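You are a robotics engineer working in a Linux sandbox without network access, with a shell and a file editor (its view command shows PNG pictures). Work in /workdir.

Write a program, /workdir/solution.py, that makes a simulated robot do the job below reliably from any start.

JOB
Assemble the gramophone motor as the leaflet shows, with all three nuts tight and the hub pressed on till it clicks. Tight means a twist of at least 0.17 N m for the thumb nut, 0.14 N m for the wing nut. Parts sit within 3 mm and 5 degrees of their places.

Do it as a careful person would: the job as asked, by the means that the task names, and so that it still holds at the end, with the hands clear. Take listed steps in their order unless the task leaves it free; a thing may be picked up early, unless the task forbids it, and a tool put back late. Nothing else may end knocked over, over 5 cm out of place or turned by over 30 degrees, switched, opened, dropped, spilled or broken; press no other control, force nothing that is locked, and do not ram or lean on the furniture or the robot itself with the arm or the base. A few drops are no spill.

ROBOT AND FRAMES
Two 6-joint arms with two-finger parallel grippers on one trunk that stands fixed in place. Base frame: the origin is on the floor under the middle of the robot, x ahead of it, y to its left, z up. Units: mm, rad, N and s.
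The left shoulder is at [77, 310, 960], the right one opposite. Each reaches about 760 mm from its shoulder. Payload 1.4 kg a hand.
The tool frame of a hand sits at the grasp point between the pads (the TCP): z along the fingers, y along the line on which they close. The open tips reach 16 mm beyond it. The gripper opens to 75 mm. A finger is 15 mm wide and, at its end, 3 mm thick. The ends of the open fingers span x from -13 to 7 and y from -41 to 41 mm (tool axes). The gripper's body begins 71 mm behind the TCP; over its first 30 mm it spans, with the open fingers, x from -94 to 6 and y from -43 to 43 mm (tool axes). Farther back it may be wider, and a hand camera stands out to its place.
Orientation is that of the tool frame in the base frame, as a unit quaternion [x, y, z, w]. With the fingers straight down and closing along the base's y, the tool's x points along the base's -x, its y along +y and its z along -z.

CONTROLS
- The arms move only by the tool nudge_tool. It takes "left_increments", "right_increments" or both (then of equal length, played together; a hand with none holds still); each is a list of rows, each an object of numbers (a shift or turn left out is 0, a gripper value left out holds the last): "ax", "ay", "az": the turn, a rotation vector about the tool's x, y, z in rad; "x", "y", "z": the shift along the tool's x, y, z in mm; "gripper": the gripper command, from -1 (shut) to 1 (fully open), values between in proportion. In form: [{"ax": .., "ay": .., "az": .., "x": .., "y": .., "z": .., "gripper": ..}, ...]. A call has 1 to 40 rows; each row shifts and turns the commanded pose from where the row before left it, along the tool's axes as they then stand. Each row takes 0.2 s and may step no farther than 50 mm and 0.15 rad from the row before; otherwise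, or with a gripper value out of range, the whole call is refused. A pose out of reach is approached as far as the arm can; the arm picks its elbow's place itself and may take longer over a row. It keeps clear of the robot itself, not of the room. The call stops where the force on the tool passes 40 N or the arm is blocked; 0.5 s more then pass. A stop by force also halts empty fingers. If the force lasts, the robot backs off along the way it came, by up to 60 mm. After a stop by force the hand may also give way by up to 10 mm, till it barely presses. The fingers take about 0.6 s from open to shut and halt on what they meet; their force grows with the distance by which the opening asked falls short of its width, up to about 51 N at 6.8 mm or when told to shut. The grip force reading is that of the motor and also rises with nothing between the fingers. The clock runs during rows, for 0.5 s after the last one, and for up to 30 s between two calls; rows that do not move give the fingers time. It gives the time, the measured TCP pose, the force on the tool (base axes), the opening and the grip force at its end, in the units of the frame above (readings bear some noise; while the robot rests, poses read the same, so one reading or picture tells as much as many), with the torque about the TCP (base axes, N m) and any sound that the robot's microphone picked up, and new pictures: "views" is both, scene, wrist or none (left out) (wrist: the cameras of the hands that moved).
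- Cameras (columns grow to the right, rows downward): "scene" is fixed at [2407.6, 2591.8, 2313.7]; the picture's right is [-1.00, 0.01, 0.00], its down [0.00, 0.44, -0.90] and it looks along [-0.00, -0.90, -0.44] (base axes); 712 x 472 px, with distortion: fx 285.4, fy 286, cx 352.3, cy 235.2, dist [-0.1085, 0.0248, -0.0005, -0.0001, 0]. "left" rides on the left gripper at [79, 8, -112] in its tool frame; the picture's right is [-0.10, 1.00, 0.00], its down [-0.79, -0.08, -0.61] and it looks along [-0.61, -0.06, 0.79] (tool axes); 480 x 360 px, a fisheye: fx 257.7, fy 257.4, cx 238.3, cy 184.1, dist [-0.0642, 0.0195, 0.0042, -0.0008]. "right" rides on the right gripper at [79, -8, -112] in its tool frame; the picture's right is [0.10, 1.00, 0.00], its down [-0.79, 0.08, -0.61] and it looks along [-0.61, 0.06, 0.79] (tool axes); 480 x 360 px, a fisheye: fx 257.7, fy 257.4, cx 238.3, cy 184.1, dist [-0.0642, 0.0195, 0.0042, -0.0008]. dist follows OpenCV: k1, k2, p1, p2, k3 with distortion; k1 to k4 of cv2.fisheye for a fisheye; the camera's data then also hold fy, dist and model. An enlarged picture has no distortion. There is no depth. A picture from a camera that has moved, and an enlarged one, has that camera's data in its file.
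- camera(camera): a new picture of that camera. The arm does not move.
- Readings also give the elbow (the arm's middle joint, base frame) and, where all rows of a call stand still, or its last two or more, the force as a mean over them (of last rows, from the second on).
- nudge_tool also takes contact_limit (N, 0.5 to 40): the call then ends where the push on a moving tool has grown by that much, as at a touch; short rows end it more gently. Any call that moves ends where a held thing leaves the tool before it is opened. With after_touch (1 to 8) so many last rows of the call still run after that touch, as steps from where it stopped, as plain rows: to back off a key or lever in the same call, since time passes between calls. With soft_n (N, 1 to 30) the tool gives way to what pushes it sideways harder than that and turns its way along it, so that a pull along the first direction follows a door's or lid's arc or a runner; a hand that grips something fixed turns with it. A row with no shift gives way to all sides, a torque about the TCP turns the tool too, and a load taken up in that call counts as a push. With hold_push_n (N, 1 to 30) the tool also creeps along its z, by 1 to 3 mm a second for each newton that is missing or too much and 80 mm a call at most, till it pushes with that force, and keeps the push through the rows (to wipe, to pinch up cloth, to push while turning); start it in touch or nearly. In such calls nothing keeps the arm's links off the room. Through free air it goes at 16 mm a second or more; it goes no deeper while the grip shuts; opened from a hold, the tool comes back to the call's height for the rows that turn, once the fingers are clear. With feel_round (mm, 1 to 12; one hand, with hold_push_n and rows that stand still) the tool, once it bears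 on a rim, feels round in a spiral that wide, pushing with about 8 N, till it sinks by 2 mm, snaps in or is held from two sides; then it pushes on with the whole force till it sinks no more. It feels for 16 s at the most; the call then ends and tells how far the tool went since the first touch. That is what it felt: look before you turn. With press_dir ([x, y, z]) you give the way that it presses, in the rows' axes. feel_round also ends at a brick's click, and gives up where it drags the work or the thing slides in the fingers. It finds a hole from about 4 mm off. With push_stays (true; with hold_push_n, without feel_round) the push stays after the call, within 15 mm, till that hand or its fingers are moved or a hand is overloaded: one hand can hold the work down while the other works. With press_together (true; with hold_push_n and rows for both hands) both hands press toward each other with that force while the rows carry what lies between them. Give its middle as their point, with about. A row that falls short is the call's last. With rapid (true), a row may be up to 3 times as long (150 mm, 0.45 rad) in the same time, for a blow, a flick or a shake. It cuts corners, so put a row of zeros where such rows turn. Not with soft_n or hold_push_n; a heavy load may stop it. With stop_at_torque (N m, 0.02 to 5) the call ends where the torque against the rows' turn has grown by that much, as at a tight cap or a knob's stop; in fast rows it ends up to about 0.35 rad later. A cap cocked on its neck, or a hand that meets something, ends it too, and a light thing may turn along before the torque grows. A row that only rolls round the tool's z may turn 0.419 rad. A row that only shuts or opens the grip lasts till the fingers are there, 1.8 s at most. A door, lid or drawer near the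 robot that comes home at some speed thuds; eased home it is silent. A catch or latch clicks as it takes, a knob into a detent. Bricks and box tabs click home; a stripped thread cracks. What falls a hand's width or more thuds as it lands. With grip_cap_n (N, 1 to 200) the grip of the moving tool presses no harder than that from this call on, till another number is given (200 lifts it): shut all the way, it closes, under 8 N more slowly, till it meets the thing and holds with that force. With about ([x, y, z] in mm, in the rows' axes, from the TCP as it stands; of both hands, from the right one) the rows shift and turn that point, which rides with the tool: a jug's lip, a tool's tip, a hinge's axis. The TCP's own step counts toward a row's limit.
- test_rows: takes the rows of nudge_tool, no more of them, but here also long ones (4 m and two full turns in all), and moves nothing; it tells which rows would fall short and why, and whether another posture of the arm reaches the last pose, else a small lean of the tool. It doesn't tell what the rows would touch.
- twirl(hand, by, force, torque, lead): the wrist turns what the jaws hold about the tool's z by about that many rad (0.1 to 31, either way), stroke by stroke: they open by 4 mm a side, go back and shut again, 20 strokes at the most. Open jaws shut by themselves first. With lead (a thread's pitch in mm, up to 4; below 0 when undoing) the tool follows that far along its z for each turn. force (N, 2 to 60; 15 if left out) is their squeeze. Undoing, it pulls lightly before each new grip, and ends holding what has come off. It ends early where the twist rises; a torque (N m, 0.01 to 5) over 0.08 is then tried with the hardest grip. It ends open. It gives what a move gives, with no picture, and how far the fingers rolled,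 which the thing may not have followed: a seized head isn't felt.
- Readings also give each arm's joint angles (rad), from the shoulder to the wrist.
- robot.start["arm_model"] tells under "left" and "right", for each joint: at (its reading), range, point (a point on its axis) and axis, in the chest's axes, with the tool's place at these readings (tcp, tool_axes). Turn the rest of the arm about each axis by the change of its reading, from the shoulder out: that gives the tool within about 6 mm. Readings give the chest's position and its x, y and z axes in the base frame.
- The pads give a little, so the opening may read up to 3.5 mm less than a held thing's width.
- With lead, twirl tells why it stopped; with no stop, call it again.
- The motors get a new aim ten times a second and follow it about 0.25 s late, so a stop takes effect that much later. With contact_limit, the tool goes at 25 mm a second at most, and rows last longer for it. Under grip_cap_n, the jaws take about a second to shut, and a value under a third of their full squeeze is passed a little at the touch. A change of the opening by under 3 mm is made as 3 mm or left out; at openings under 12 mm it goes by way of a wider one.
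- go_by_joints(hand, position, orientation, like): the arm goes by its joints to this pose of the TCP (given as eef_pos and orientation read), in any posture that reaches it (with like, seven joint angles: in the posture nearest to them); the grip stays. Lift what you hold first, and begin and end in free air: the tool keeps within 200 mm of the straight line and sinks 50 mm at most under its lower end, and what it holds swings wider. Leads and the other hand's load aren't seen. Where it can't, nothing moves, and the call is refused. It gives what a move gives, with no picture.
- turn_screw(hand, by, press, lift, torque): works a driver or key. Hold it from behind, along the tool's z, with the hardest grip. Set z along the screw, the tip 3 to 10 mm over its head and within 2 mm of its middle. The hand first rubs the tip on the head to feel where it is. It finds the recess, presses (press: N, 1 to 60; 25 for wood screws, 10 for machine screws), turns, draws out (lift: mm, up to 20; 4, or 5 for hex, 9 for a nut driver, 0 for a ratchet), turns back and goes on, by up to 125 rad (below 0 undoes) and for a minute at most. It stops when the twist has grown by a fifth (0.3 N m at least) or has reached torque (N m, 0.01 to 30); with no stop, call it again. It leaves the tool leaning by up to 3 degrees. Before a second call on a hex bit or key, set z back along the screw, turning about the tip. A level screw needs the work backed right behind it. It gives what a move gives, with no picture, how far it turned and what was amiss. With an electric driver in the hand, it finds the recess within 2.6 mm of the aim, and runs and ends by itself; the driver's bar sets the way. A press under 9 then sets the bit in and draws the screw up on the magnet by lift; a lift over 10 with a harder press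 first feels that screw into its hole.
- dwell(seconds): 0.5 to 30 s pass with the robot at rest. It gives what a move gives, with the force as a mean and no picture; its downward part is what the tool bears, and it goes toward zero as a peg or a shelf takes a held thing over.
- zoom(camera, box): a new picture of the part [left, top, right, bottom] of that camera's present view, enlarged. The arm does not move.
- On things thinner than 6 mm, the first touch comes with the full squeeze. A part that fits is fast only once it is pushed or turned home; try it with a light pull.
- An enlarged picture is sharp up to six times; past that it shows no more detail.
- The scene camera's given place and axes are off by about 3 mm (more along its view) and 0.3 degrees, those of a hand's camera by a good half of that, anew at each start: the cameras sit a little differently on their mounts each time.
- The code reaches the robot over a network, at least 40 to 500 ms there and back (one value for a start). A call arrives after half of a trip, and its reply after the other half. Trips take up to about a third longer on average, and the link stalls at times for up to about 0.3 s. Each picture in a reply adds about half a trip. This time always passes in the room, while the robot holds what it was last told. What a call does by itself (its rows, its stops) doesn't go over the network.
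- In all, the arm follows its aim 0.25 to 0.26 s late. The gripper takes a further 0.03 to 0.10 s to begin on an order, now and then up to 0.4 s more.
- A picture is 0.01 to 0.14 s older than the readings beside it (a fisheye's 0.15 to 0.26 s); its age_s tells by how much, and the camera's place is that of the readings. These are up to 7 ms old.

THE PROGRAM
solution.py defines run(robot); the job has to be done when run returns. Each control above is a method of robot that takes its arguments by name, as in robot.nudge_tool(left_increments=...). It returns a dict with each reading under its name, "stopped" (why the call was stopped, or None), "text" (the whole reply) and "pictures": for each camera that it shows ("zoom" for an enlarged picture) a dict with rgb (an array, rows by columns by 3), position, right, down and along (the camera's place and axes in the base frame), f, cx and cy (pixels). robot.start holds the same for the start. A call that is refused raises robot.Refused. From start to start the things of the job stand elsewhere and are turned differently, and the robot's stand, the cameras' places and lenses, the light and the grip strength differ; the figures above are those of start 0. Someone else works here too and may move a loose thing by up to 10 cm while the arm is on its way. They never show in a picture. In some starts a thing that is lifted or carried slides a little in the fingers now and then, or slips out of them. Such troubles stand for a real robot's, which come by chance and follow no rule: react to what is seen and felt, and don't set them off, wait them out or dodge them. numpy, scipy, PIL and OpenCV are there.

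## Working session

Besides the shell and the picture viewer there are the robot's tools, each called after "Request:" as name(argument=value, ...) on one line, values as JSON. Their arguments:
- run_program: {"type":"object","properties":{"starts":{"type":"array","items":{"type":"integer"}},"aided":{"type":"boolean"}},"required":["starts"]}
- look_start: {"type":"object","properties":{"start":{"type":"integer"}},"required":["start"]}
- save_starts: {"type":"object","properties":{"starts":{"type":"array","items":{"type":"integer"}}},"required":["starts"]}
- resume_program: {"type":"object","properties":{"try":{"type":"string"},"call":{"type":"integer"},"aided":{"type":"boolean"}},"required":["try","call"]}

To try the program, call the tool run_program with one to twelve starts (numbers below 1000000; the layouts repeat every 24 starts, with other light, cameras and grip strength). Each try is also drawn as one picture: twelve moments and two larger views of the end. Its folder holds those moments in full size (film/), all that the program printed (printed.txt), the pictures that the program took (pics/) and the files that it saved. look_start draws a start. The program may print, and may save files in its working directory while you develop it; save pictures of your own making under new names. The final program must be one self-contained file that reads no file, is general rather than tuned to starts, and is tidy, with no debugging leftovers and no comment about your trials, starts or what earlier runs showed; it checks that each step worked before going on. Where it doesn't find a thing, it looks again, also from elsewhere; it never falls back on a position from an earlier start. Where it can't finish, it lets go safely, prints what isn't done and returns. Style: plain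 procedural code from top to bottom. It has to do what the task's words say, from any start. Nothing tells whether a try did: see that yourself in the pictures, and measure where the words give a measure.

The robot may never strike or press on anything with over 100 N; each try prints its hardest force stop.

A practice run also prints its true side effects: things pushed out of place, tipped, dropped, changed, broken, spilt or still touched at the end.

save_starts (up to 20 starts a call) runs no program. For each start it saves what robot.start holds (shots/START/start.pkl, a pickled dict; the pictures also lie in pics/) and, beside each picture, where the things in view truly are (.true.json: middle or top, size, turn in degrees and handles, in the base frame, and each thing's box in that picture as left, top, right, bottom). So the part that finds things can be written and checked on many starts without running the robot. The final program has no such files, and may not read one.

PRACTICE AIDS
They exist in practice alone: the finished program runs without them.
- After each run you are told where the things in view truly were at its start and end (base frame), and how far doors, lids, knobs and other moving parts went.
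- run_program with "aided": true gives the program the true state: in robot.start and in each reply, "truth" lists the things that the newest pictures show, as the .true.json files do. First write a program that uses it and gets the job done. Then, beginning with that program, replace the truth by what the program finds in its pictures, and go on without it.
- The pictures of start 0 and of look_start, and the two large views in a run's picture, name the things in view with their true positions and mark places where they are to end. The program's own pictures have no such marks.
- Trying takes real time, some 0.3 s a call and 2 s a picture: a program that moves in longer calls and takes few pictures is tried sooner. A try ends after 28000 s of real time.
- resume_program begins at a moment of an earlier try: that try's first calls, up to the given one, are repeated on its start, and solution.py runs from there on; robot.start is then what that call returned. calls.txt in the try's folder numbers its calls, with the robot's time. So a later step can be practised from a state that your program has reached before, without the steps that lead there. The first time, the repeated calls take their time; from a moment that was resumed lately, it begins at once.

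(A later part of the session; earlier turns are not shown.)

Request:
run_program(starts=[199,200,201,202,203,204,205,206,207,208,209,210])

```text
start 199: the program ran to its end; ended at 1251 s after 652 calls; force stops 0; side effects: none; picture: runs/060_start199/film.png
truly, at the start (base frame, mm): spring barrel middle [599.0, 173.0, 768.0], turned 8.0 degrees; second wheel middle [570.0, -220.0, 788.0], turned -90.0 degrees; turntable spindle middle [570.0, -370.0, 805.0], turned -90.0 degrees; governor middle [570.0, -300.0, 789.0], turned -90.0 degrees; speed brake middle [497.0, -360.0, 790.0], turned -90.0 degrees; pillar middle [490.0, -235.0, 791.0], turned -90.0 degrees; pillar middle [490.0, -295.0, 791.0], turned -90.0 degrees; motor bridge middle [475.0, 233.0, 771.0], turned -90.0 degrees; pawl middle [316.0, 19.0, 745.0], turned 81.0 degrees; ratchet wheel middle [699.0, 238.0, 744.0], turned 111.0 degrees; thumb nut middle [364.0, 135.0, 759.0], turned -159.0 degrees; thumb nut middle [409.0, -283.0, 759.0], turned -120.0 degrees; wing nut middle [406.0, 175.0, 760.0], turned -2.0 degrees; turntable hub middle [590.0, 2.0, 768.0], turned 57.0 degrees; bridge rest middle [475.0, 233.0, 757.0], turned -90.0 degrees; motor bed middle [465.0, -35.0, 804.0], turned -90.0 degrees
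truly, at the end (base frame, mm): spring barrel middle [465.0, 15.0, 786.0], turned -44.0 degrees; second wheel middle [465.0, -30.0, 798.0], turned -37.0 degrees; turntable spindle middle [465.0, -66.0, 813.0], turned -46.0 degrees; governor middle [465.0, -94.0, 799.0], turned -15.0 degrees; speed brake middle [436.0, -94.0, 798.0], turned -90.0 degrees; pillar middle [465.0, 65.0, 799.0], turned -38.0 degrees; pillar middle [464.0, -135.0, 799.0], turned -137.0 degrees; motor bridge middle [465.0, -35.0, 839.0], turned -90.0 degrees; pawl middle [469.0, -11.0, 843.0], turned -89.0 degrees; ratchet wheel middle [465.0, 15.0, 842.0], turned 62.0 degrees; thumb nut middle [465.0, 65.0, 845.0], turned -155.0 degrees; thumb nut middle [465.0, -135.0, 845.0], turned -111.0 degrees; wing nut middle [465.0, 15.0, 857.0], turned 180.0 degrees; turntable hub middle [465.0, -66.0, 861.0], turned 67.0 degrees; bridge rest middle [475.0, 233.0, 757.0], turned -90.0 degrees; peg board middle [529.0, -296.0, 767.0], turned -90.0 degrees
Done: barrel
Done: spindle
Done: second wheel
Done: governor
Done: brake
Done: left pillar
Done: right pillar
Done: bridge
Done: left thumb nut
Done: right thumb nut
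Looking for the pawl
Done: pawl
Done: ratchet
Done: wing nut
Done: hub
The motor is assembled.

start 200: the program ran to its end; ended at 1057 s after 679 calls; force stops 0; side effects: none; picture: runs/060_start200/film.png
truly, at the start (base frame, mm): spring barrel middle [570.0, 165.0, 768.0], turned -90.0 degrees; second wheel middle [570.0, -220.0, 788.0], turned -90.0 degrees; turntable spindle middle [570.0, -370.0, 805.0], turned -90.0 degrees; governor middle [570.0, -300.0, 789.0], turned -90.0 degrees; speed brake middle [497.0, -360.0, 790.0], turned -90.0 degrees; pillar middle [490.0, -235.0, 791.0], turned -90.0 degrees; pillar middle [490.0, -295.0, 791.0], turned -90.0 degrees; motor bridge middle [475.0, 233.0, 771.0], turned -90.0 degrees; pawl middle [404.0, 189.0, 757.0], turned -29.0 degrees; ratchet wheel middle [555.0, 300.0, 756.0], turned -121.0 degrees; thumb nut middle [430.0, -353.0, 759.0], turned -115.0 degrees; thumb nut middle [296.0, -253.0, 747.0], turned 25.0 degrees; wing nut middle [339.0, 1.0, 760.0], turned -144.0 degrees; turntable hub middle [620.0, 66.0, 768.0], turned -178.0 degrees; bridge rest middle [475.0, 233.0, 757.0], turned -90.0 degrees; motor bed middle [465.0, -35.0, 804.0], turned -90.0 degrees
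truly, at the end (base frame, mm): spring barrel middle [465.0, 15.0, 786.0], turned -138.0 degrees; second wheel middle [464.0, -30.0, 798.0], turned -34.0 degrees; turntable spindle middle [465.0, -66.0, 813.0], turned -69.0 degrees; governor middle [465.0, -94.0, 799.0], turned -15.0 degrees; speed brake middle [436.0, -95.0, 798.0], turned -90.0 degrees; pillar middle [465.0, 65.0, 799.0], turned -34.0 degrees; pillar middle [465.0, -135.0, 799.0], turned -176.0 degrees; motor bridge middle [465.0, -35.0, 839.0], turned -90.0 degrees; pawl middle [469.0, -11.0, 843.0], turned -89.0 degrees; ratchet wheel middle [465.0, 15.0, 842.0], turned 172.0 degrees; thumb nut middle [465.0, -135.0, 845.0], turned -93.0 degrees; thumb nut middle [465.0, 65.0, 845.0], turned -111.0 degrees; wing nut middle [465.0, 15.0, 857.0], turned 136.0 degrees; turntable hub middle [465.0, -66.0, 861.0], turned 167.0 degrees; bridge rest middle [475.0, 233.0, 757.0], turned -90.0 degrees; peg board middle [528.0, -295.0, 767.0], turned -90.0 degrees
Done: barrel
Done: spindle
Done: second wheel
Done: governor
Done: brake
Done: left pillar
Done: right pillar
Done: bridge
Done: left thumb nut
Done: right thumb nut
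Done: pawl
Done: ratchet
Done: wing nut
Done: hub
The motor is assembled.

start 201: the program ran to its end; ended at 1140 s after 657 calls; force stops 0; side effects: none; picture: runs/060_start201/film.png
truly, at the start (base frame, mm): spring barrel middle [570.0, 165.0, 768.0], turned -90.0 degrees; second wheel middle [570.0, -220.0, 788.0], turned -90.0 degrees; turntable spindle middle [570.0, -370.0, 805.0], turned -90.0 degrees; governor middle [570.0, -300.0, 789.0], turned -90.0 degrees; speed brake middle [497.0, -360.0, 790.0], turned -90.0 degrees; pillar middle [490.0, -235.0, 791.0], turned -90.0 degrees; pillar middle [490.0, -295.0, 791.0], turned -90.0 degrees; motor bridge middle [475.0, 233.0, 771.0], turned -90.0 degrees; pawl middle [370.0, 135.0, 757.0], turned 3.0 degrees; ratchet wheel middle [745.0, 270.0, 744.0], turned 108.0 degrees; thumb nut middle [395.0, -352.0, 759.0], turned 158.0 degrees; thumb nut middle [314.0, 136.0, 750.0], turned 12.0 degrees; wing nut middle [354.0, -177.0, 760.0], turned -125.0 degrees; turntable hub middle [613.0, 49.0, 768.0], turned -24.0 degrees; motor bed middle [465.0, -35.0, 804.0], turned -90.0 degrees; bridge rest middle [475.0, 233.0, 757.0], turned -90.0 degrees
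truly, at the end (base frame, mm): spring barrel middle [465.0, 15.0, 786.0], turned -136.0 degrees; second wheel middle [465.0, -30.0, 798.0], turned -14.0 degrees; turntable spindle middle [465.0, -66.0, 813.0], turned -44.0 degrees; governor middle [465.0, -94.0, 799.0], turned -15.0 degrees; speed brake middle [436.0, -94.0, 798.0], turned -90.0 degrees; pillar middle [465.0, 65.0, 799.0], turned -15.0 degrees; pillar middle [464.0, -135.0, 799.0], turned -170.0 degrees; motor bridge middle [465.0, -35.0, 839.0], turned -90.0 degrees; pawl middle [469.0, -11.0, 843.0], turned -89.0 degrees; ratchet wheel middle [465.0, 15.0, 842.0], turned 52.0 degrees; thumb nut middle [465.0, -135.0, 845.0], turned -170.0 degrees; thumb nut middle [465.0, 65.0, 845.0], turned -79.0 degrees; wing nut middle [465.0, 15.0, 857.0], turned -60.0 degrees; turntable hub middle [465.0, -66.0, 861.0], turned -38.0 degrees; bridge rest middle [475.0, 233.0, 757.0], turned -90.0 degrees; peg board middle [530.0, -294.0, 767.0], turned -90.0 degrees
Done: barrel
Done: spindle
Done: second wheel
Done: governor
Done: brake
Done: left pillar
Done: right pillar
Done: bridge
Done: left thumb nut
Done: right thumb nut
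Done: pawl
Looking for the ratchet
Done: ratchet
Mishap: the wing nut slipped out
Looking for the wing nut
Done: wing nut
Done: hub
The motor is assembled.

start 202: the program ran to its end; ended at 1184 s after 630 calls; force stops 0; side effects: none; picture: runs/060_start202/film.png
truly, at the start (base frame, mm): spring barrel middle [601.0, 170.0, 768.0], turned 150.0 degrees; second wheel middle [570.0, -220.0, 788.0], turned -90.0 degrees; turntable spindle middle [570.0, -370.0, 805.0], turned -90.0 degrees; governor middle [570.0, -300.0, 789.0], turned -90.0 degrees; speed brake middle [497.0, -360.0, 790.0], turned -90.0 degrees; pillar middle [490.0, -235.0, 791.0], turned -90.0 degrees; pillar middle [490.0, -295.0, 791.0], turned -90.0 degrees; motor bridge middle [475.0, 233.0, 771.0], turned -90.0 degrees; pawl middle [311.0, -188.0, 745.0], turned -146.0 degrees; ratchet wheel middle [583.0, 294.0, 756.0], turned 17.0 degrees; thumb nut middle [355.0, -186.0, 759.0], turned -142.0 degrees; thumb nut middle [412.0, -356.0, 759.0], turned -109.0 degrees; wing nut middle [309.0, -39.0, 749.0], turned -161.0 degrees; turntable hub middle [604.0, 36.0, 768.0], turned -109.0 degrees; motor bed middle [465.0, -35.0, 804.0], turned -90.0 degrees; repair board middle [475.0, -35.0, 746.0], turned -90.0 degrees
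truly, at the end (base frame, mm): spring barrel middle [465.0, 15.0, 786.0], turned 77.0 degrees; second wheel middle [465.0, -30.0, 798.0], turned -35.0 degrees; turntable spindle middle [465.0, -66.0, 813.0], turned -46.0 degrees; governor middle [465.0, -94.0, 799.0], turned -15.0 degrees; speed brake middle [436.0, -94.0, 798.0], turned -90.0 degrees; pillar middle [465.0, 65.0, 799.0], turned -37.0 degrees; pillar middle [465.0, -135.0, 799.0], turned -126.0 degrees; motor bridge middle [465.0, -36.0, 839.0], turned -90.0 degrees; pawl middle [469.0, -12.0, 843.0], turned -87.0 degrees; ratchet wheel middle [465.0, 15.0, 842.0], turned -62.0 degrees; thumb nut middle [465.0, 65.0, 845.0], turned -124.0 degrees; thumb nut middle [465.0, -135.0, 845.0], turned -110.0 degrees; wing nut middle [465.0, 15.0, 857.0], turned 120.0 degrees; turntable hub middle [465.0, -66.0, 861.0], turned -113.0 degrees; bridge rest middle [475.0, 233.0, 757.0], turned -90.0 degrees; peg board middle [529.0, -295.0, 767.0], turned -90.0 degrees
Done: barrel
Done: spindle
Done: second wheel
Done: governor
Done: brake
Done: left pillar
Done: right pillar
Done: bridge
Done: left thumb nut
Done: right thumb nut
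Done: pawl
Done: ratchet
Done: wing nut
Done: hub
The motor is assembled.

start 203: the program ran to its end; ended at 987 s after 607 calls; force stops 0; side effects: none; picture: runs/060_start203/film.png
truly, at the start (base frame, mm): spring barrel middle [668.0, 274.0, 756.0], turned 92.0 degrees; second wheel middle [570.0, -170.0, 788.0], turned -90.0 degrees; turntable spindle middle [570.0, -320.0, 805.0], turned -90.0 degrees; governor middle [570.0, -250.0, 789.0], turned -90.0 degrees; speed brake middle [497.0, -310.0, 790.0], turned -90.0 degrees; pillar middle [490.0, -185.0, 791.0], turned -90.0 degrees; pillar middle [490.0, -245.0, 791.0], turned -90.0 degrees; motor bridge middle [475.0, 283.0, 771.0], turned -90.0 degrees; pawl middle [368.0, 199.0, 757.0], turned 100.0 degrees; ratchet wheel middle [549.0, 207.0, 756.0], turned 25.0 degrees; thumb nut middle [375.0, 57.0, 759.0], turned -71.0 degrees; thumb nut middle [326.0, 10.0, 759.0], turned -167.0 degrees; wing nut middle [361.0, 279.0, 760.0], turned 102.0 degrees; turntable hub middle [640.0, 350.0, 756.0], turned -4.0 degrees; bridge rest middle [475.0, 283.0, 757.0], turned -90.0 degrees; motor bed middle [465.0, 15.0, 804.0], turned -90.0 degrees
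truly, at the end (base frame, mm): spring barrel middle [465.0, 64.0, 786.0], turned 146.0 degrees; second wheel middle [465.0, 20.0, 798.0], turned -34.0 degrees; turntable spindle middle [465.0, -16.0, 813.0], turned -60.0 degrees; governor middle [465.0, -44.0, 799.0], turned -15.0 degrees; speed brake middle [436.0, -45.0, 798.0], turned -90.0 degrees; pillar middle [465.0, 115.0, 799.0], turned -82.0 degrees; pillar middle [465.0, -85.0, 799.0], turned 170.0 degrees; motor bridge middle [465.0, 15.0, 839.0], turned -90.0 degrees; pawl middle [469.0, 39.0, 843.0], turned -90.0 degrees; ratchet wheel middle [465.0, 65.0, 842.0], turned -35.0 degrees; thumb nut middle [465.0, 115.0, 845.0], turned -33.0 degrees; thumb nut middle [465.0, -85.0, 845.0], turned 173.0 degrees; wing nut middle [465.0, 65.0, 857.0], turned 50.0 degrees; turntable hub middle [465.0, -16.0, 861.0], turned -56.0 degrees; bridge rest middle [475.0, 283.0, 757.0], turned -90.0 degrees; peg board middle [529.0, -245.0, 767.0], turned -90.0 degrees
Done: barrel
Done: spindle
Done: second wheel
Done: governor
Done: brake
Done: left pillar
Done: right pillar
Done: bridge
Done: left thumb nut
Done: right thumb nut
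Done: pawl
Done: ratchet
Done: wing nut
Done: hub
The motor is assembled.

start 204: the program ran to its end; ended at 1207 s after 733 calls; force stops 0; side effects: none; picture: runs/060_start204/film.png
truly, at the start (base frame, mm): spring barrel middle [651.0, 207.0, 763.0], turned 138.0 degrees; second wheel middle [570.0, -270.0, 788.0], turned -90.0 degrees; turntable spindle middle [570.0, -420.0, 805.0], turned -90.0 degrees; governor middle [570.0, -350.0, 789.0], turned -90.0 degrees; speed brake middle [497.0, -410.0, 790.0], turned -90.0 degrees; pillar middle [490.0, -285.0, 791.0], turned -90.0 degrees; pillar middle [490.0, -345.0, 791.0], turned -90.0 degrees; motor bridge middle [475.0, 183.0, 771.0], turned -90.0 degrees; pawl middle [333.0, -203.0, 757.0], turned 134.0 degrees; ratchet wheel middle [548.0, 140.0, 756.0], turned -134.0 degrees; thumb nut middle [399.0, -323.0, 759.0], turned -12.0 degrees; thumb nut middle [388.0, -277.0, 759.0], turned -153.0 degrees; wing nut middle [315.0, 105.0, 750.0], turned 3.0 degrees; turntable hub middle [621.0, 5.0, 768.0], turned -75.0 degrees; bridge rest middle [475.0, 183.0, 757.0], turned -90.0 degrees; motor bed middle [465.0, -85.0, 804.0], turned -90.0 degrees
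truly, at the end (base frame, mm): spring barrel middle [465.0, -35.0, 786.0], turned 125.0 degrees; second wheel middle [465.0, -80.0, 798.0], turned -15.0 degrees; turntable spindle middle [465.0, -116.0, 813.0], turned -45.0 degrees; governor middle [465.0, -144.0, 799.0], turned -15.0 degrees; speed brake middle [436.0, -145.0, 798.0], turned -90.0 degrees; pillar middle [465.0, 15.0, 799.0], turned -15.0 degrees; pillar middle [465.0, -186.0, 799.0], turned -150.0 degrees; motor bridge middle [465.0, -85.0, 839.0], turned -90.0 degrees; pawl middle [469.0, -60.0, 843.0], turned -90.0 degrees; ratchet wheel middle [465.0, -35.0, 842.0], turned 171.0 degrees; thumb nut middle [465.0, -185.0, 845.0], turned -1.0 degrees; thumb nut middle [465.0, 15.0, 845.0], turned -125.0 degrees; wing nut middle [465.0, -35.0, 857.0], turned 105.0 degrees; turntable hub middle [465.0, -116.0, 861.0], turned -91.0 degrees; peg board middle [529.0, -346.0, 767.0], turned -90.0 degrees; bridge rest middle [475.0, 183.0, 757.0], turned -90.0 degrees
Done: barrel
Done: spindle
Done: second wheel
Done: governor
Done: brake
Done: left pillar
Done: right pillar
Done: bridge
Done: left thumb nut
Done: right thumb nut
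Done: pawl
Done: ratchet
Done: wing nut
Done: hub
The motor is assembled.

start 205: the program ran to its end; ended at 1143 s after 661 calls; force stops 0; side effects: none; picture: runs/060_start205/film.png
truly, at the start (base frame, mm): spring barrel middle [572.0, 185.0, 768.0], turned 44.0 degrees; second wheel middle [570.0, -220.0, 788.0], turned -90.0 degrees; turntable spindle middle [570.0, -370.0, 805.0], turned -90.0 degrees; governor middle [570.0, -300.0, 789.0], turned -90.0 degrees; speed brake middle [497.0, -360.0, 790.0], turned -90.0 degrees; pillar middle [490.0, -235.0, 791.0], turned -90.0 degrees; pillar middle [490.0, -295.0, 791.0], turned -90.0 degrees; motor bridge middle [475.0, 233.0, 771.0], turned -90.0 degrees; pawl middle [378.0, -245.0, 757.0], turned -55.0 degrees; ratchet wheel middle [601.0, 26.0, 756.0], turned 115.0 degrees; thumb nut middle [412.0, 253.0, 759.0], turned -28.0 degrees; thumb nut middle [431.0, -284.0, 759.0], turned -73.0 degrees; wing nut middle [353.0, 182.0, 760.0], turned 145.0 degrees; turntable hub middle [645.0, 306.0, 756.0], turned -58.0 degrees; motor bed middle [465.0, -35.0, 804.0], turned -90.0 degrees; repair board middle [475.0, -35.0, 746.0], turned -90.0 degrees
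truly, at the end (base frame, mm): spring barrel middle [465.0, 15.0, 786.0], turned -6.0 degrees; second wheel middle [465.0, -30.0, 798.0], turned -38.0 degrees; turntable spindle middle [465.0, -66.0, 813.0], turned -46.0 degrees; governor middle [465.0, -94.0, 799.0], turned -15.0 degrees; speed brake middle [437.0, -94.0, 798.0], turned -90.0 degrees; pillar middle [465.0, 65.0, 799.0], turned -35.0 degrees; pillar middle [465.0, -135.0, 799.0], turned -150.0 degrees; motor bridge middle [465.0, -35.0, 839.0], turned -90.0 degrees; pawl middle [469.0, -11.0, 843.0], turned -90.0 degrees; ratchet wheel middle [465.0, 15.0, 842.0], turned 97.0 degrees; thumb nut middle [465.0, 65.0, 845.0], turned -65.0 degrees; thumb nut middle [465.0, -135.0, 845.0], turned -68.0 degrees; wing nut middle [465.0, 15.0, 857.0], turned 58.0 degrees; turntable hub middle [464.0, -65.0, 861.0], turned -107.0 degrees; bridge rest middle [475.0, 233.0, 757.0], turned -90.0 degrees; peg board middle [529.0, -294.0, 767.0], turned -90.0 degrees
Done: barrel
Done: spindle
Done: second wheel
Done: governor
Done: brake
Done: left pillar
Done: right pillar
Done: bridge
Done: left thumb nut
Done: right thumb nut
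Done: pawl
Done: ratchet
Mishap: the wing nut slipped out
Looking for the wing nut
Done: wing nut
Done: hub
The motor is assembled.

start 206: the program ran to its end; ended at 966 s after 620 calls; force stops 0; side effects: none; picture: runs/060_start206/film.png
truly, at the start (base frame, mm): spring barrel middle [570.0, 215.0, 768.0], turned -90.0 degrees; second wheel middle [570.0, -170.0, 788.0], turned -90.0 degrees; turntable spindle middle [570.0, -320.0, 805.0], turned -90.0 degrees; governor middle [570.0, -250.0, 789.0], turned -90.0 degrees; speed brake middle [497.0, -310.0, 790.0], turned -90.0 degrees; pillar middle [490.0, -185.0, 791.0], turned -90.0 degrees; pillar middle [490.0, -245.0, 791.0], turned -90.0 degrees; motor bridge middle [475.0, 283.0, 771.0], turned -90.0 degrees; pawl middle [407.0, 170.0, 757.0], turned 56.0 degrees; ratchet wheel middle [682.0, 262.0, 744.0], turned 86.0 degrees; thumb nut middle [350.0, -122.0, 759.0], turned -19.0 degrees; thumb nut middle [414.0, 220.0, 759.0], turned 35.0 degrees; wing nut middle [345.0, 18.0, 760.0], turned -109.0 degrees; turntable hub middle [588.0, 30.0, 768.0], turned -84.0 degrees; motor bed middle [465.0, 15.0, 804.0], turned -90.0 degrees; bridge rest middle [475.0, 283.0, 757.0], turned -90.0 degrees
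truly, at the end (base frame, mm): spring barrel middle [465.0, 65.0, 786.0], turned -138.0 degrees; second wheel middle [465.0, 20.0, 798.0], turned -21.0 degrees; turntable spindle middle [465.0, -16.0, 813.0], turned -61.0 degrees; governor middle [465.0, -44.0, 799.0], turned -15.0 degrees; speed brake middle [436.0, -44.0, 798.0], turned -90.0 degrees; pillar middle [466.0, 115.0, 799.0], turned -83.0 degrees; pillar middle [465.0, -86.0, 799.0], turned -111.0 degrees; motor bridge middle [465.0, 14.0, 839.0], turned -90.0 degrees; pawl middle [469.0, 38.0, 843.0], turned -90.0 degrees; ratchet wheel middle [465.0, 65.0, 842.0], turned 21.0 degrees; thumb nut middle [465.0, -85.0, 845.0], turned -36.0 degrees; thumb nut middle [465.0, 115.0, 845.0], turned 15.0 degrees; wing nut middle [465.0, 65.0, 857.0], turned 135.0 degrees; turntable hub middle [464.0, -16.0, 861.0], turned -56.0 degrees; bridge rest middle [475.0, 283.0, 757.0], turned -90.0 degrees; peg board middle [530.0, -245.0, 767.0], turned -90.0 degrees
Done: barrel
Done: spindle
Done: second wheel
Done: governor
Done: brake
Done: left pillar
Done: right pillar
Done: bridge
Done: left thumb nut
Done: right thumb nut
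Done: pawl
Done: ratchet
Done: wing nut
Done: hub
The motor is assembled.

start 207: the program ran to its end; ended at 994 s after 628 calls; force stops 0; side effects: none; picture: runs/060_start207/film.png
truly, at the start (base frame, mm): spring barrel middle [668.0, 251.0, 756.0], turned -97.0 degrees; second wheel middle [570.0, -220.0, 788.0], turned -90.0 degrees; turntable spindle middle [570.0, -370.0, 805.0], turned -90.0 degrees; governor middle [570.0, -300.0, 789.0], turned -90.0 degrees; speed brake middle [497.0, -360.0, 790.0], turned -90.0 degrees; pillar middle [490.0, -235.0, 791.0], turned -90.0 degrees; pillar middle [490.0, -295.0, 791.0], turned -90.0 degrees; motor bridge middle [475.0, 233.0, 771.0], turned -90.0 degrees; pawl middle [375.0, -289.0, 757.0], turned 180.0 degrees; ratchet wheel middle [552.0, 182.0, 756.0], turned 90.0 degrees; thumb nut middle [336.0, -157.0, 759.0], turned 122.0 degrees; thumb nut middle [427.0, -237.0, 759.0], turned 9.0 degrees; wing nut middle [331.0, -85.0, 760.0], turned 65.0 degrees; turntable hub middle [604.0, -1.0, 768.0], turned -159.0 degrees; motor bed middle [465.0, -35.0, 804.0], turned -90.0 degrees; bridge rest middle [475.0, 233.0, 757.0], turned -90.0 degrees
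truly, at the end (base frame, mm): spring barrel middle [465.0, 15.0, 786.0], turned -159.0 degrees; second wheel middle [465.0, -30.0, 798.0], turned -35.0 degrees; turntable spindle middle [465.0, -66.0, 813.0], turned -46.0 degrees; governor middle [464.0, -94.0, 799.0], turned -15.0 degrees; speed brake middle [436.0, -94.0, 798.0], turned -90.0 degrees; pillar middle [465.0, 65.0, 799.0], turned -36.0 degrees; pillar middle [465.0, -135.0, 799.0], turned 176.0 degrees; motor bridge middle [465.0, -35.0, 839.0], turned -90.0 degrees; pawl middle [469.0, -11.0, 843.0], turned -90.0 degrees; ratchet wheel middle [464.0, 15.0, 842.0], turned 29.0 degrees; thumb nut middle [465.0, 65.0, 845.0], turned 142.0 degrees; thumb nut middle [465.0, -135.0, 845.0], turned 4.0 degrees; wing nut middle [465.0, 15.0, 857.0], turned 120.0 degrees; turntable hub middle [464.0, -67.0, 861.0], turned 167.0 degrees; peg board middle [530.0, -295.0, 767.0], turned -90.0 degrees; bridge rest middle [475.0, 233.0, 757.0], turned -90.0 degrees
Done: barrel
Done: spindle
Done: second wheel
Done: governor
Done: brake
Done: left pillar
Done: right pillar
Done: bridge
Done: left thumb nut
Done: right thumb nut
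Done: pawl
Done: ratchet
Done: wing nut
Done: hub
The motor is assembled.

start 208: the program ran to its end; ended at 1004 s after 595 calls; force stops 0; side effects: none; picture: runs/060_start208/film.png
truly, at the start (base frame, mm): spring barrel middle [596.0, 240.0, 768.0], turned -123.0 degrees; second wheel middle [570.0, -120.0, 788.0], turned -90.0 degrees; turntable spindle middle [570.0, -270.0, 805.0], turned -90.0 degrees; governor middle [570.0, -200.0, 789.0], turned -90.0 degrees; speed brake middle [497.0, -260.0, 790.0], turned -90.0 degrees; pillar middle [490.0, -135.0, 791.0], turned -90.0 degrees; pillar middle [490.0, -195.0, 791.0], turned -90.0 degrees; motor bridge middle [475.0, 333.0, 771.0], turned -90.0 degrees; pawl middle [398.0, 392.0, 757.0], turned 65.0 degrees; ratchet wheel middle [619.0, 396.0, 756.0], turned 178.0 degrees; thumb nut middle [334.0, -94.0, 759.0], turned 96.0 degrees; thumb nut middle [339.0, -198.0, 759.0], turned 9.0 degrees; wing nut middle [532.0, 445.0, 760.0], turned -100.0 degrees; turntable hub middle [589.0, 134.0, 768.0], turned -173.0 degrees; bridge rest middle [475.0, 333.0, 757.0], turned -90.0 degrees; peg board middle [530.0, -195.0, 767.0], turned -90.0 degrees
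truly, at the end (base frame, mm): spring barrel middle [465.0, 115.0, 786.0], turned 176.0 degrees; second wheel middle [465.0, 70.0, 798.0], turned -13.0 degrees; turntable spindle middle [465.0, 34.0, 813.0], turned -45.0 degrees; governor middle [465.0, 6.0, 799.0], turned -31.0 degrees; speed brake middle [436.0, 6.0, 798.0], turned -90.0 degrees; pillar middle [464.0, 165.0, 799.0], turned -105.0 degrees; pillar middle [465.0, -36.0, 799.0], turned -146.0 degrees; motor bridge middle [465.0, 64.0, 839.0], turned -90.0 degrees; pawl middle [469.0, 88.0, 843.0], turned -90.0 degrees; ratchet wheel middle [465.0, 115.0, 842.0], turned 99.0 degrees; thumb nut middle [465.0, 165.0, 845.0], turned 126.0 degrees; thumb nut middle [465.0, -35.0, 845.0], turned -3.0 degrees; wing nut middle [465.0, 115.0, 857.0], turned 137.0 degrees; turntable hub middle [465.0, 34.0, 861.0], turned -161.0 degrees; bridge rest middle [475.0, 333.0, 757.0], turned -90.0 degrees; peg board middle [529.0, -194.0, 767.0], turned -90.0 degrees
Done: barrel
Done: spindle
Done: second wheel
Done: governor
Done: brake
Done: left pillar
Done: right pillar
Done: bridge
Done: left thumb nut
Done: right thumb nut
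Done: pawl
Done: ratchet
Done: wing nut
Done: hub
The motor is assembled.

start 209: the program ran to its end; ended at 1191 s after 707 calls; force stops 0; side effects: none; picture: runs/060_start209/film.png
truly, at the start (base frame, mm): spring barrel middle [585.0, 179.0, 768.0], turned 77.0 degrees; second wheel middle [570.0, -220.0, 788.0], turned -90.0 degrees; turntable spindle middle [570.0, -370.0, 805.0], turned -90.0 degrees; governor middle [570.0, -300.0, 789.0], turned -90.0 degrees; speed brake middle [497.0, -360.0, 790.0], turned -90.0 degrees; pillar middle [490.0, -235.0, 791.0], turned -90.0 degrees; pillar middle [490.0, -295.0, 791.0], turned -90.0 degrees; motor bridge middle [475.0, 233.0, 771.0], turned -90.0 degrees; pawl middle [311.0, -191.0, 745.0], turned 150.0 degrees; ratchet wheel middle [638.0, 296.0, 751.0], turned 2.0 degrees; thumb nut middle [313.0, -70.0, 749.0], turned 165.0 degrees; thumb nut middle [315.0, -113.0, 751.0], turned 21.0 degrees; wing nut middle [332.0, -27.0, 760.0], turned -164.0 degrees; turntable hub middle [575.0, 65.0, 768.0], turned -90.0 degrees; bridge rest middle [475.0, 233.0, 757.0], turned -90.0 degrees; motor bed middle [465.0, -35.0, 804.0], turned -90.0 degrees
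truly, at the end (base frame, mm): spring barrel middle [465.0, 15.0, 786.0], turned 22.0 degrees; second wheel middle [465.0, -30.0, 798.0], turned -36.0 degrees; turntable spindle middle [464.0, -65.0, 813.0], turned -45.0 degrees; governor middle [465.0, -94.0, 799.0], turned -15.0 degrees; speed brake middle [436.0, -95.0, 798.0], turned -90.0 degrees; pillar middle [465.0, 65.0, 799.0], turned -40.0 degrees; pillar middle [465.0, -136.0, 799.0], turned -174.0 degrees; motor bridge middle [465.0, -35.0, 839.0], turned -90.0 degrees; pawl middle [469.0, -11.0, 843.0], turned -90.0 degrees; ratchet wheel middle [465.0, 15.0, 842.0], turned -9.0 degrees; thumb nut middle [465.0, 65.0, 845.0], turned -111.0 degrees; thumb nut middle [465.0, -135.0, 845.0], turned -124.0 degrees; wing nut middle [465.0, 15.0, 857.0], turned 136.0 degrees; turntable hub middle [464.0, -64.0, 861.0], turned -103.0 degrees; bridge rest middle [475.0, 233.0, 757.0], turned -90.0 degrees; peg board middle [529.0, -295.0, 767.0], turned -90.0 degrees
Done: barrel
Done: spindle
Done: second wheel
Done: governor
Done: brake
Done: left pillar
Done: right pillar
Done: bridge
Done: left thumb nut
Done: right thumb nut
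Done: pawl
Mishap: the ratchet slipped out
Looking for the ratchet
Done: ratchet
Done: wing nut
Done: hub
The motor is assembled.

start 210: the program ran to its end; ended at 1014 s after 575 calls; force stops 0; side effects: none; picture: runs/060_start210/film.png
truly, at the start (base frame, mm): spring barrel middle [570.0, 251.0, 768.0], turned 134.0 degrees; second wheel middle [570.0, -120.0, 788.0], turned -90.0 degrees; turntable spindle middle [570.0, -270.0, 805.0], turned -90.0 degrees; governor middle [570.0, -200.0, 789.0], turned -90.0 degrees; speed brake middle [497.0, -260.0, 790.0], turned -90.0 degrees; pillar middle [490.0, -135.0, 791.0], turned -90.0 degrees; pillar middle [490.0, -195.0, 791.0], turned -90.0 degrees; motor bridge middle [475.0, 333.0, 771.0], turned -90.0 degrees; pawl middle [341.0, -26.0, 757.0], turned 169.0 degrees; ratchet wheel middle [623.0, 359.0, 756.0], turned -59.0 degrees; thumb nut middle [384.0, 243.0, 759.0], turned 156.0 degrees; thumb nut middle [364.0, -216.0, 759.0], turned 149.0 degrees; wing nut middle [352.0, 143.0, 760.0], turned -11.0 degrees; turntable hub middle [616.0, 149.0, 768.0], turned 69.0 degrees; bridge rest middle [475.0, 333.0, 757.0], turned -90.0 degrees; motor bed middle [465.0, 65.0, 804.0], turned -90.0 degrees
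truly, at the end (base frame, mm): spring barrel middle [465.0, 115.0, 786.0], turned 78.0 degrees; second wheel middle [465.0, 70.0, 798.0], turned -20.0 degrees; turntable spindle middle [465.0, 34.0, 813.0], turned -45.0 degrees; governor middle [465.0, 6.0, 799.0], turned -36.0 degrees; speed brake middle [436.0, 5.0, 798.0], turned -90.0 degrees; pillar middle [465.0, 165.0, 799.0], turned -105.0 degrees; pillar middle [465.0, -36.0, 799.0], turned -94.0 degrees; motor bridge middle [466.0, 65.0, 839.0], turned -90.0 degrees; pawl middle [470.0, 89.0, 843.0], turned -90.0 degrees; ratchet wheel middle [465.0, 115.0, 842.0], turned -136.0 degrees; thumb nut middle [465.0, 165.0, 845.0], turned 113.0 degrees; thumb nut middle [465.0, -35.0, 845.0], turned 149.0 degrees; wing nut middle [465.0, 115.0, 857.0], turned 67.0 degrees; turntable hub middle [466.0, 34.0, 861.0], turned 79.0 degrees; bridge rest middle [475.0, 333.0, 757.0], turned -90.0 degrees; peg board middle [529.0, -195.0, 767.0], turned -90.0 degrees
Done: barrel
Done: spindle
Done: second wheel
Done: governor
Done: brake
Done: left pillar
Done: right pillar
Done: bridge
Done: left thumb nut
Done: right thumb nut
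Done: pawl
Done: ratchet
Done: wing nut
Done: hub
The motor is assembled.
```

View /workdir/runs/060_start209/film.png

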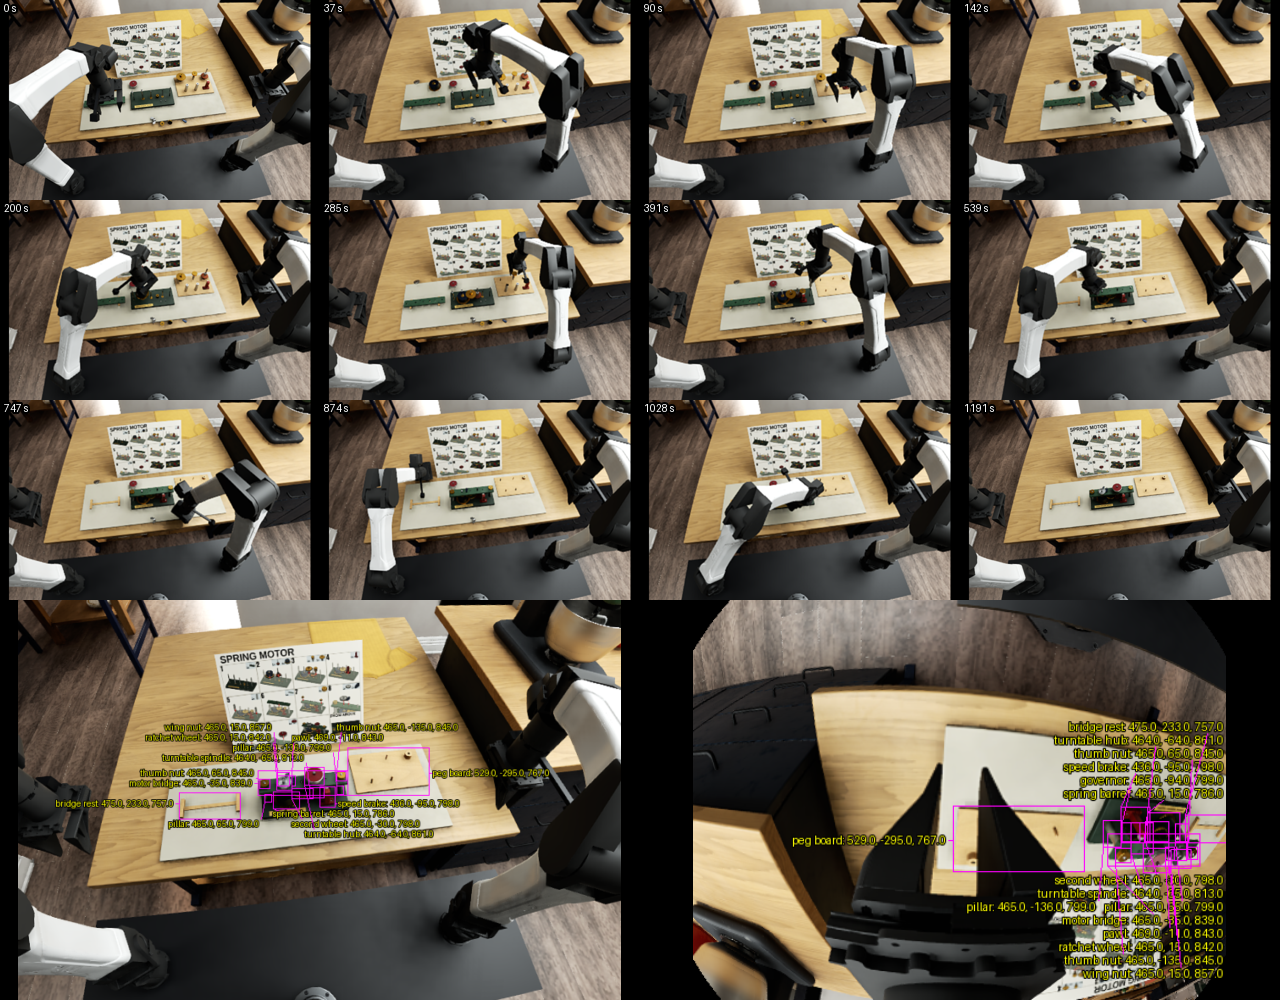

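```bash
cd /workdir && cmp solution.py old/solution_060.py && echo same; sed -n 1,32p solution.py; grep -n -i -E "truth|pickle|open\(|imwrite|imread|debug|trial|start [0-9]|earlier run|TODO|sleep|dwell" solution.py; grep -n "print(" solution.py | cut -c1-130; cat src/75_fastening.py
```

```text
same
"""Assembles the gramophone motor. Lengths are in mm, angles in rad, poses are 4x4 matrices."""
from functools import lru_cache
from itertools import islice, product
from types import SimpleNamespace

import cv2
import numpy as np
from scipy.spatial import ConvexHull
from scipy.spatial.transform import Rotation

job = SimpleNamespace()     # what is known while the job runs; filled in by run()


# ---------------------------------------------------------------- poses

UP = np.array([0.0, 0.0, 1.0])
DEG = np.pi / 180


def unit(v):
    v = np.asarray(v, float)
    return v / (np.linalg.norm(v, axis=-1, keepdims=True) + 1e-12)


def rot(v):
    return cv2.Rodrigues(np.asarray(v, float))[0]


def rotvec(R):
    return Rotation.from_matrix(R).as_rotvec()


1655:    print('Looking for the', name)
2633:            print('Mishap:', trouble)
2647:            print('Done:', name)
2648:        print('The motor is assembled.')
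2650:        print('Stopped:', repr(trouble))
2651:        print('Not done:', ', '.join(name for name in job.parts if not job.things[name].fixed))
2657:            print('While clearing the hands:', trouble)


# ---------------------------------------------------------------- nuts and hub

TIPS_OVER_SEAT = {'left thumb nut': 5.5, 'right thumb nut': 5.5, 'wing nut': 9.0}


def plan_turning(name):
    """The hand that swings round a nut most freely, the tool's pose in the middle of the swing, and
    how far that reaches to either side."""
    tips, plans = job.things[name].seat[:3, 3] + TIPS_OVER_SEAT[name] * UP, []
    for hand in HANDS:
        for lean in np.array([12, 15, 20, 25]) * DEG:
            middle = pose(downward(bearing(hand, tips), lean), tips) @ shift(-2, 0, -TIP)
            for reach in np.array([104, 97, 90]) * DEG:
                poses = [turned(middle, rot(angle * UP), tips) for angle in np.linspace(-reach, reach, 9)]
                room = min(room_in_joints(joints_for(hand, T)) for T in poses)
                plans.append(SimpleNamespace(worth=min(room, 0.1) + (reach - lean) / 10, hand=hand,
                                             middle=middle, axis=tips, reach=reach, bed=np.eye(4)))
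    return max(plans, key=lambda plan: plan.worth)


def swung_to(plan, angle):
    return plan.bed @ turned(plan.middle, rot(angle * UP), plan.axis)


def swing(plan, end, step, gap, **options):
    """Sets the fingers, then turns the hand about the nut's axis to an angle. Tells whether it stopped early."""
    angles = np.linspace(plan.angle, end, int(abs(end - plan.angle) / step) + 2)[1:]
    aims = [aim_for(plan.hand, pose(p=plan.lead) @ swung_to(plan, angle)) for angle in angles]
    stopped = send(plan.hand, [job.aims[plan.hand]] + aims, gap, rapid=step > 0.15, **options)
    plan.angle = wrap(heading(tool_pose(plan.hand)) - heading(swung_to(plan, 0)))
    return bool(stopped)


def keep_centred(plan):
    """Leads the strokes to come by part of the way that the open hand lies off the nut's axis.
    Tells whether the fingers are still round the nut."""
    miss = miss_of(plan.hand, swung_to(plan, plan.angle))[:3]
    plan.lead = np.clip(plan.lead + 0.4 * np.clip(miss, -4, 4), -8, 8)
    return np.linalg.norm(miss) < 12


def facing_wings(plan, name):
    """Measures how far the wing nut has come. Gives the highest angle of the swing at which the
    fingers face the tips of its wings."""
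    thing, highest = job.things[name], plan.reach + 6 * DEG
    before = thing.pose
    if refit(plan.hand, name, 2, turn=0.4) > PLAIN:
        thing.pose = pose(p=np.r_[before[:2, 3], thing.pose[2, 3]]) @ spin(heading(thing.pose))
    return min(plan.reach, highest - (highest - heading(thing.pose) + heading(swung_to(plan, 0))) % np.pi)


def run_down(plan, name):
    """Runs a nut down its thread stroke by stroke, and tightens it where it meets its seat.
    Tells whether it came tight."""
    thing, hand = job.things[name], plan.hand
    width = thing.grips[0].width
    wide, light = (width + 9, width - 3.2) if is_round(thing) else (width + 14, width - 2.2)
    travel(hand, shift(0, 0, 35) @ plan.middle, gap=wide)
    before, plan.bed, plan.angle, plan.lead = plan.bed, bed_offset(hand, plan.axis), 0.0, np.zeros(3)
    thing.pose = plan.bed @ inv(before) @ thing.pose
    glide(hand, [shift(0, 0, 20) @ swung_to(plan, 0), swung_to(plan, 0)], stride=8)
    met_seat = tight = False
    for _ in range(20 if keep_centred(plan) else 0):
        start = (0.6 if met_seat else plan.reach) if is_round(thing) else facing_wings(plan, name)
        swing(plan, start, 0.38, wide)
        if not keep_centred(plan):
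            break
        start = plan.angle
        if met_seat:
            tight, met_seat = swing(plan, max(start - 1.2, -plan.reach), 0.06, 0, stop_at_torque=thing.tight), False
        else:
            met_seat = swing(plan, -plan.reach, 0.38, light, stop_at_torque=0.1)
        thing.pose = thing.pose @ spin(plan.angle - start)
        if tight:
            break
    open_and_leave(hand, wide)
    return tight


def screw_down(name):
    """Screws a nut tight, taking it afresh if need be. Gives the hand that did it."""
    plan = plan_turning(name)
    if not any(run_down(plan, name) for _ in range(3)):
        raise Stuck(f'the {name} does not come tight')
    return plan.hand


def press_home():
    """Presses the held part down, harder and harder, till it is heard to click."""
    hand = job.held.hand
    T = tool_pose(hand)
    for push in (8, 13, 18, 23, 27, 31, 35):
        if job.clicked or send(hand, steps_between(job.aims[hand], aim_for(hand, T, push), 8)):
            break
```

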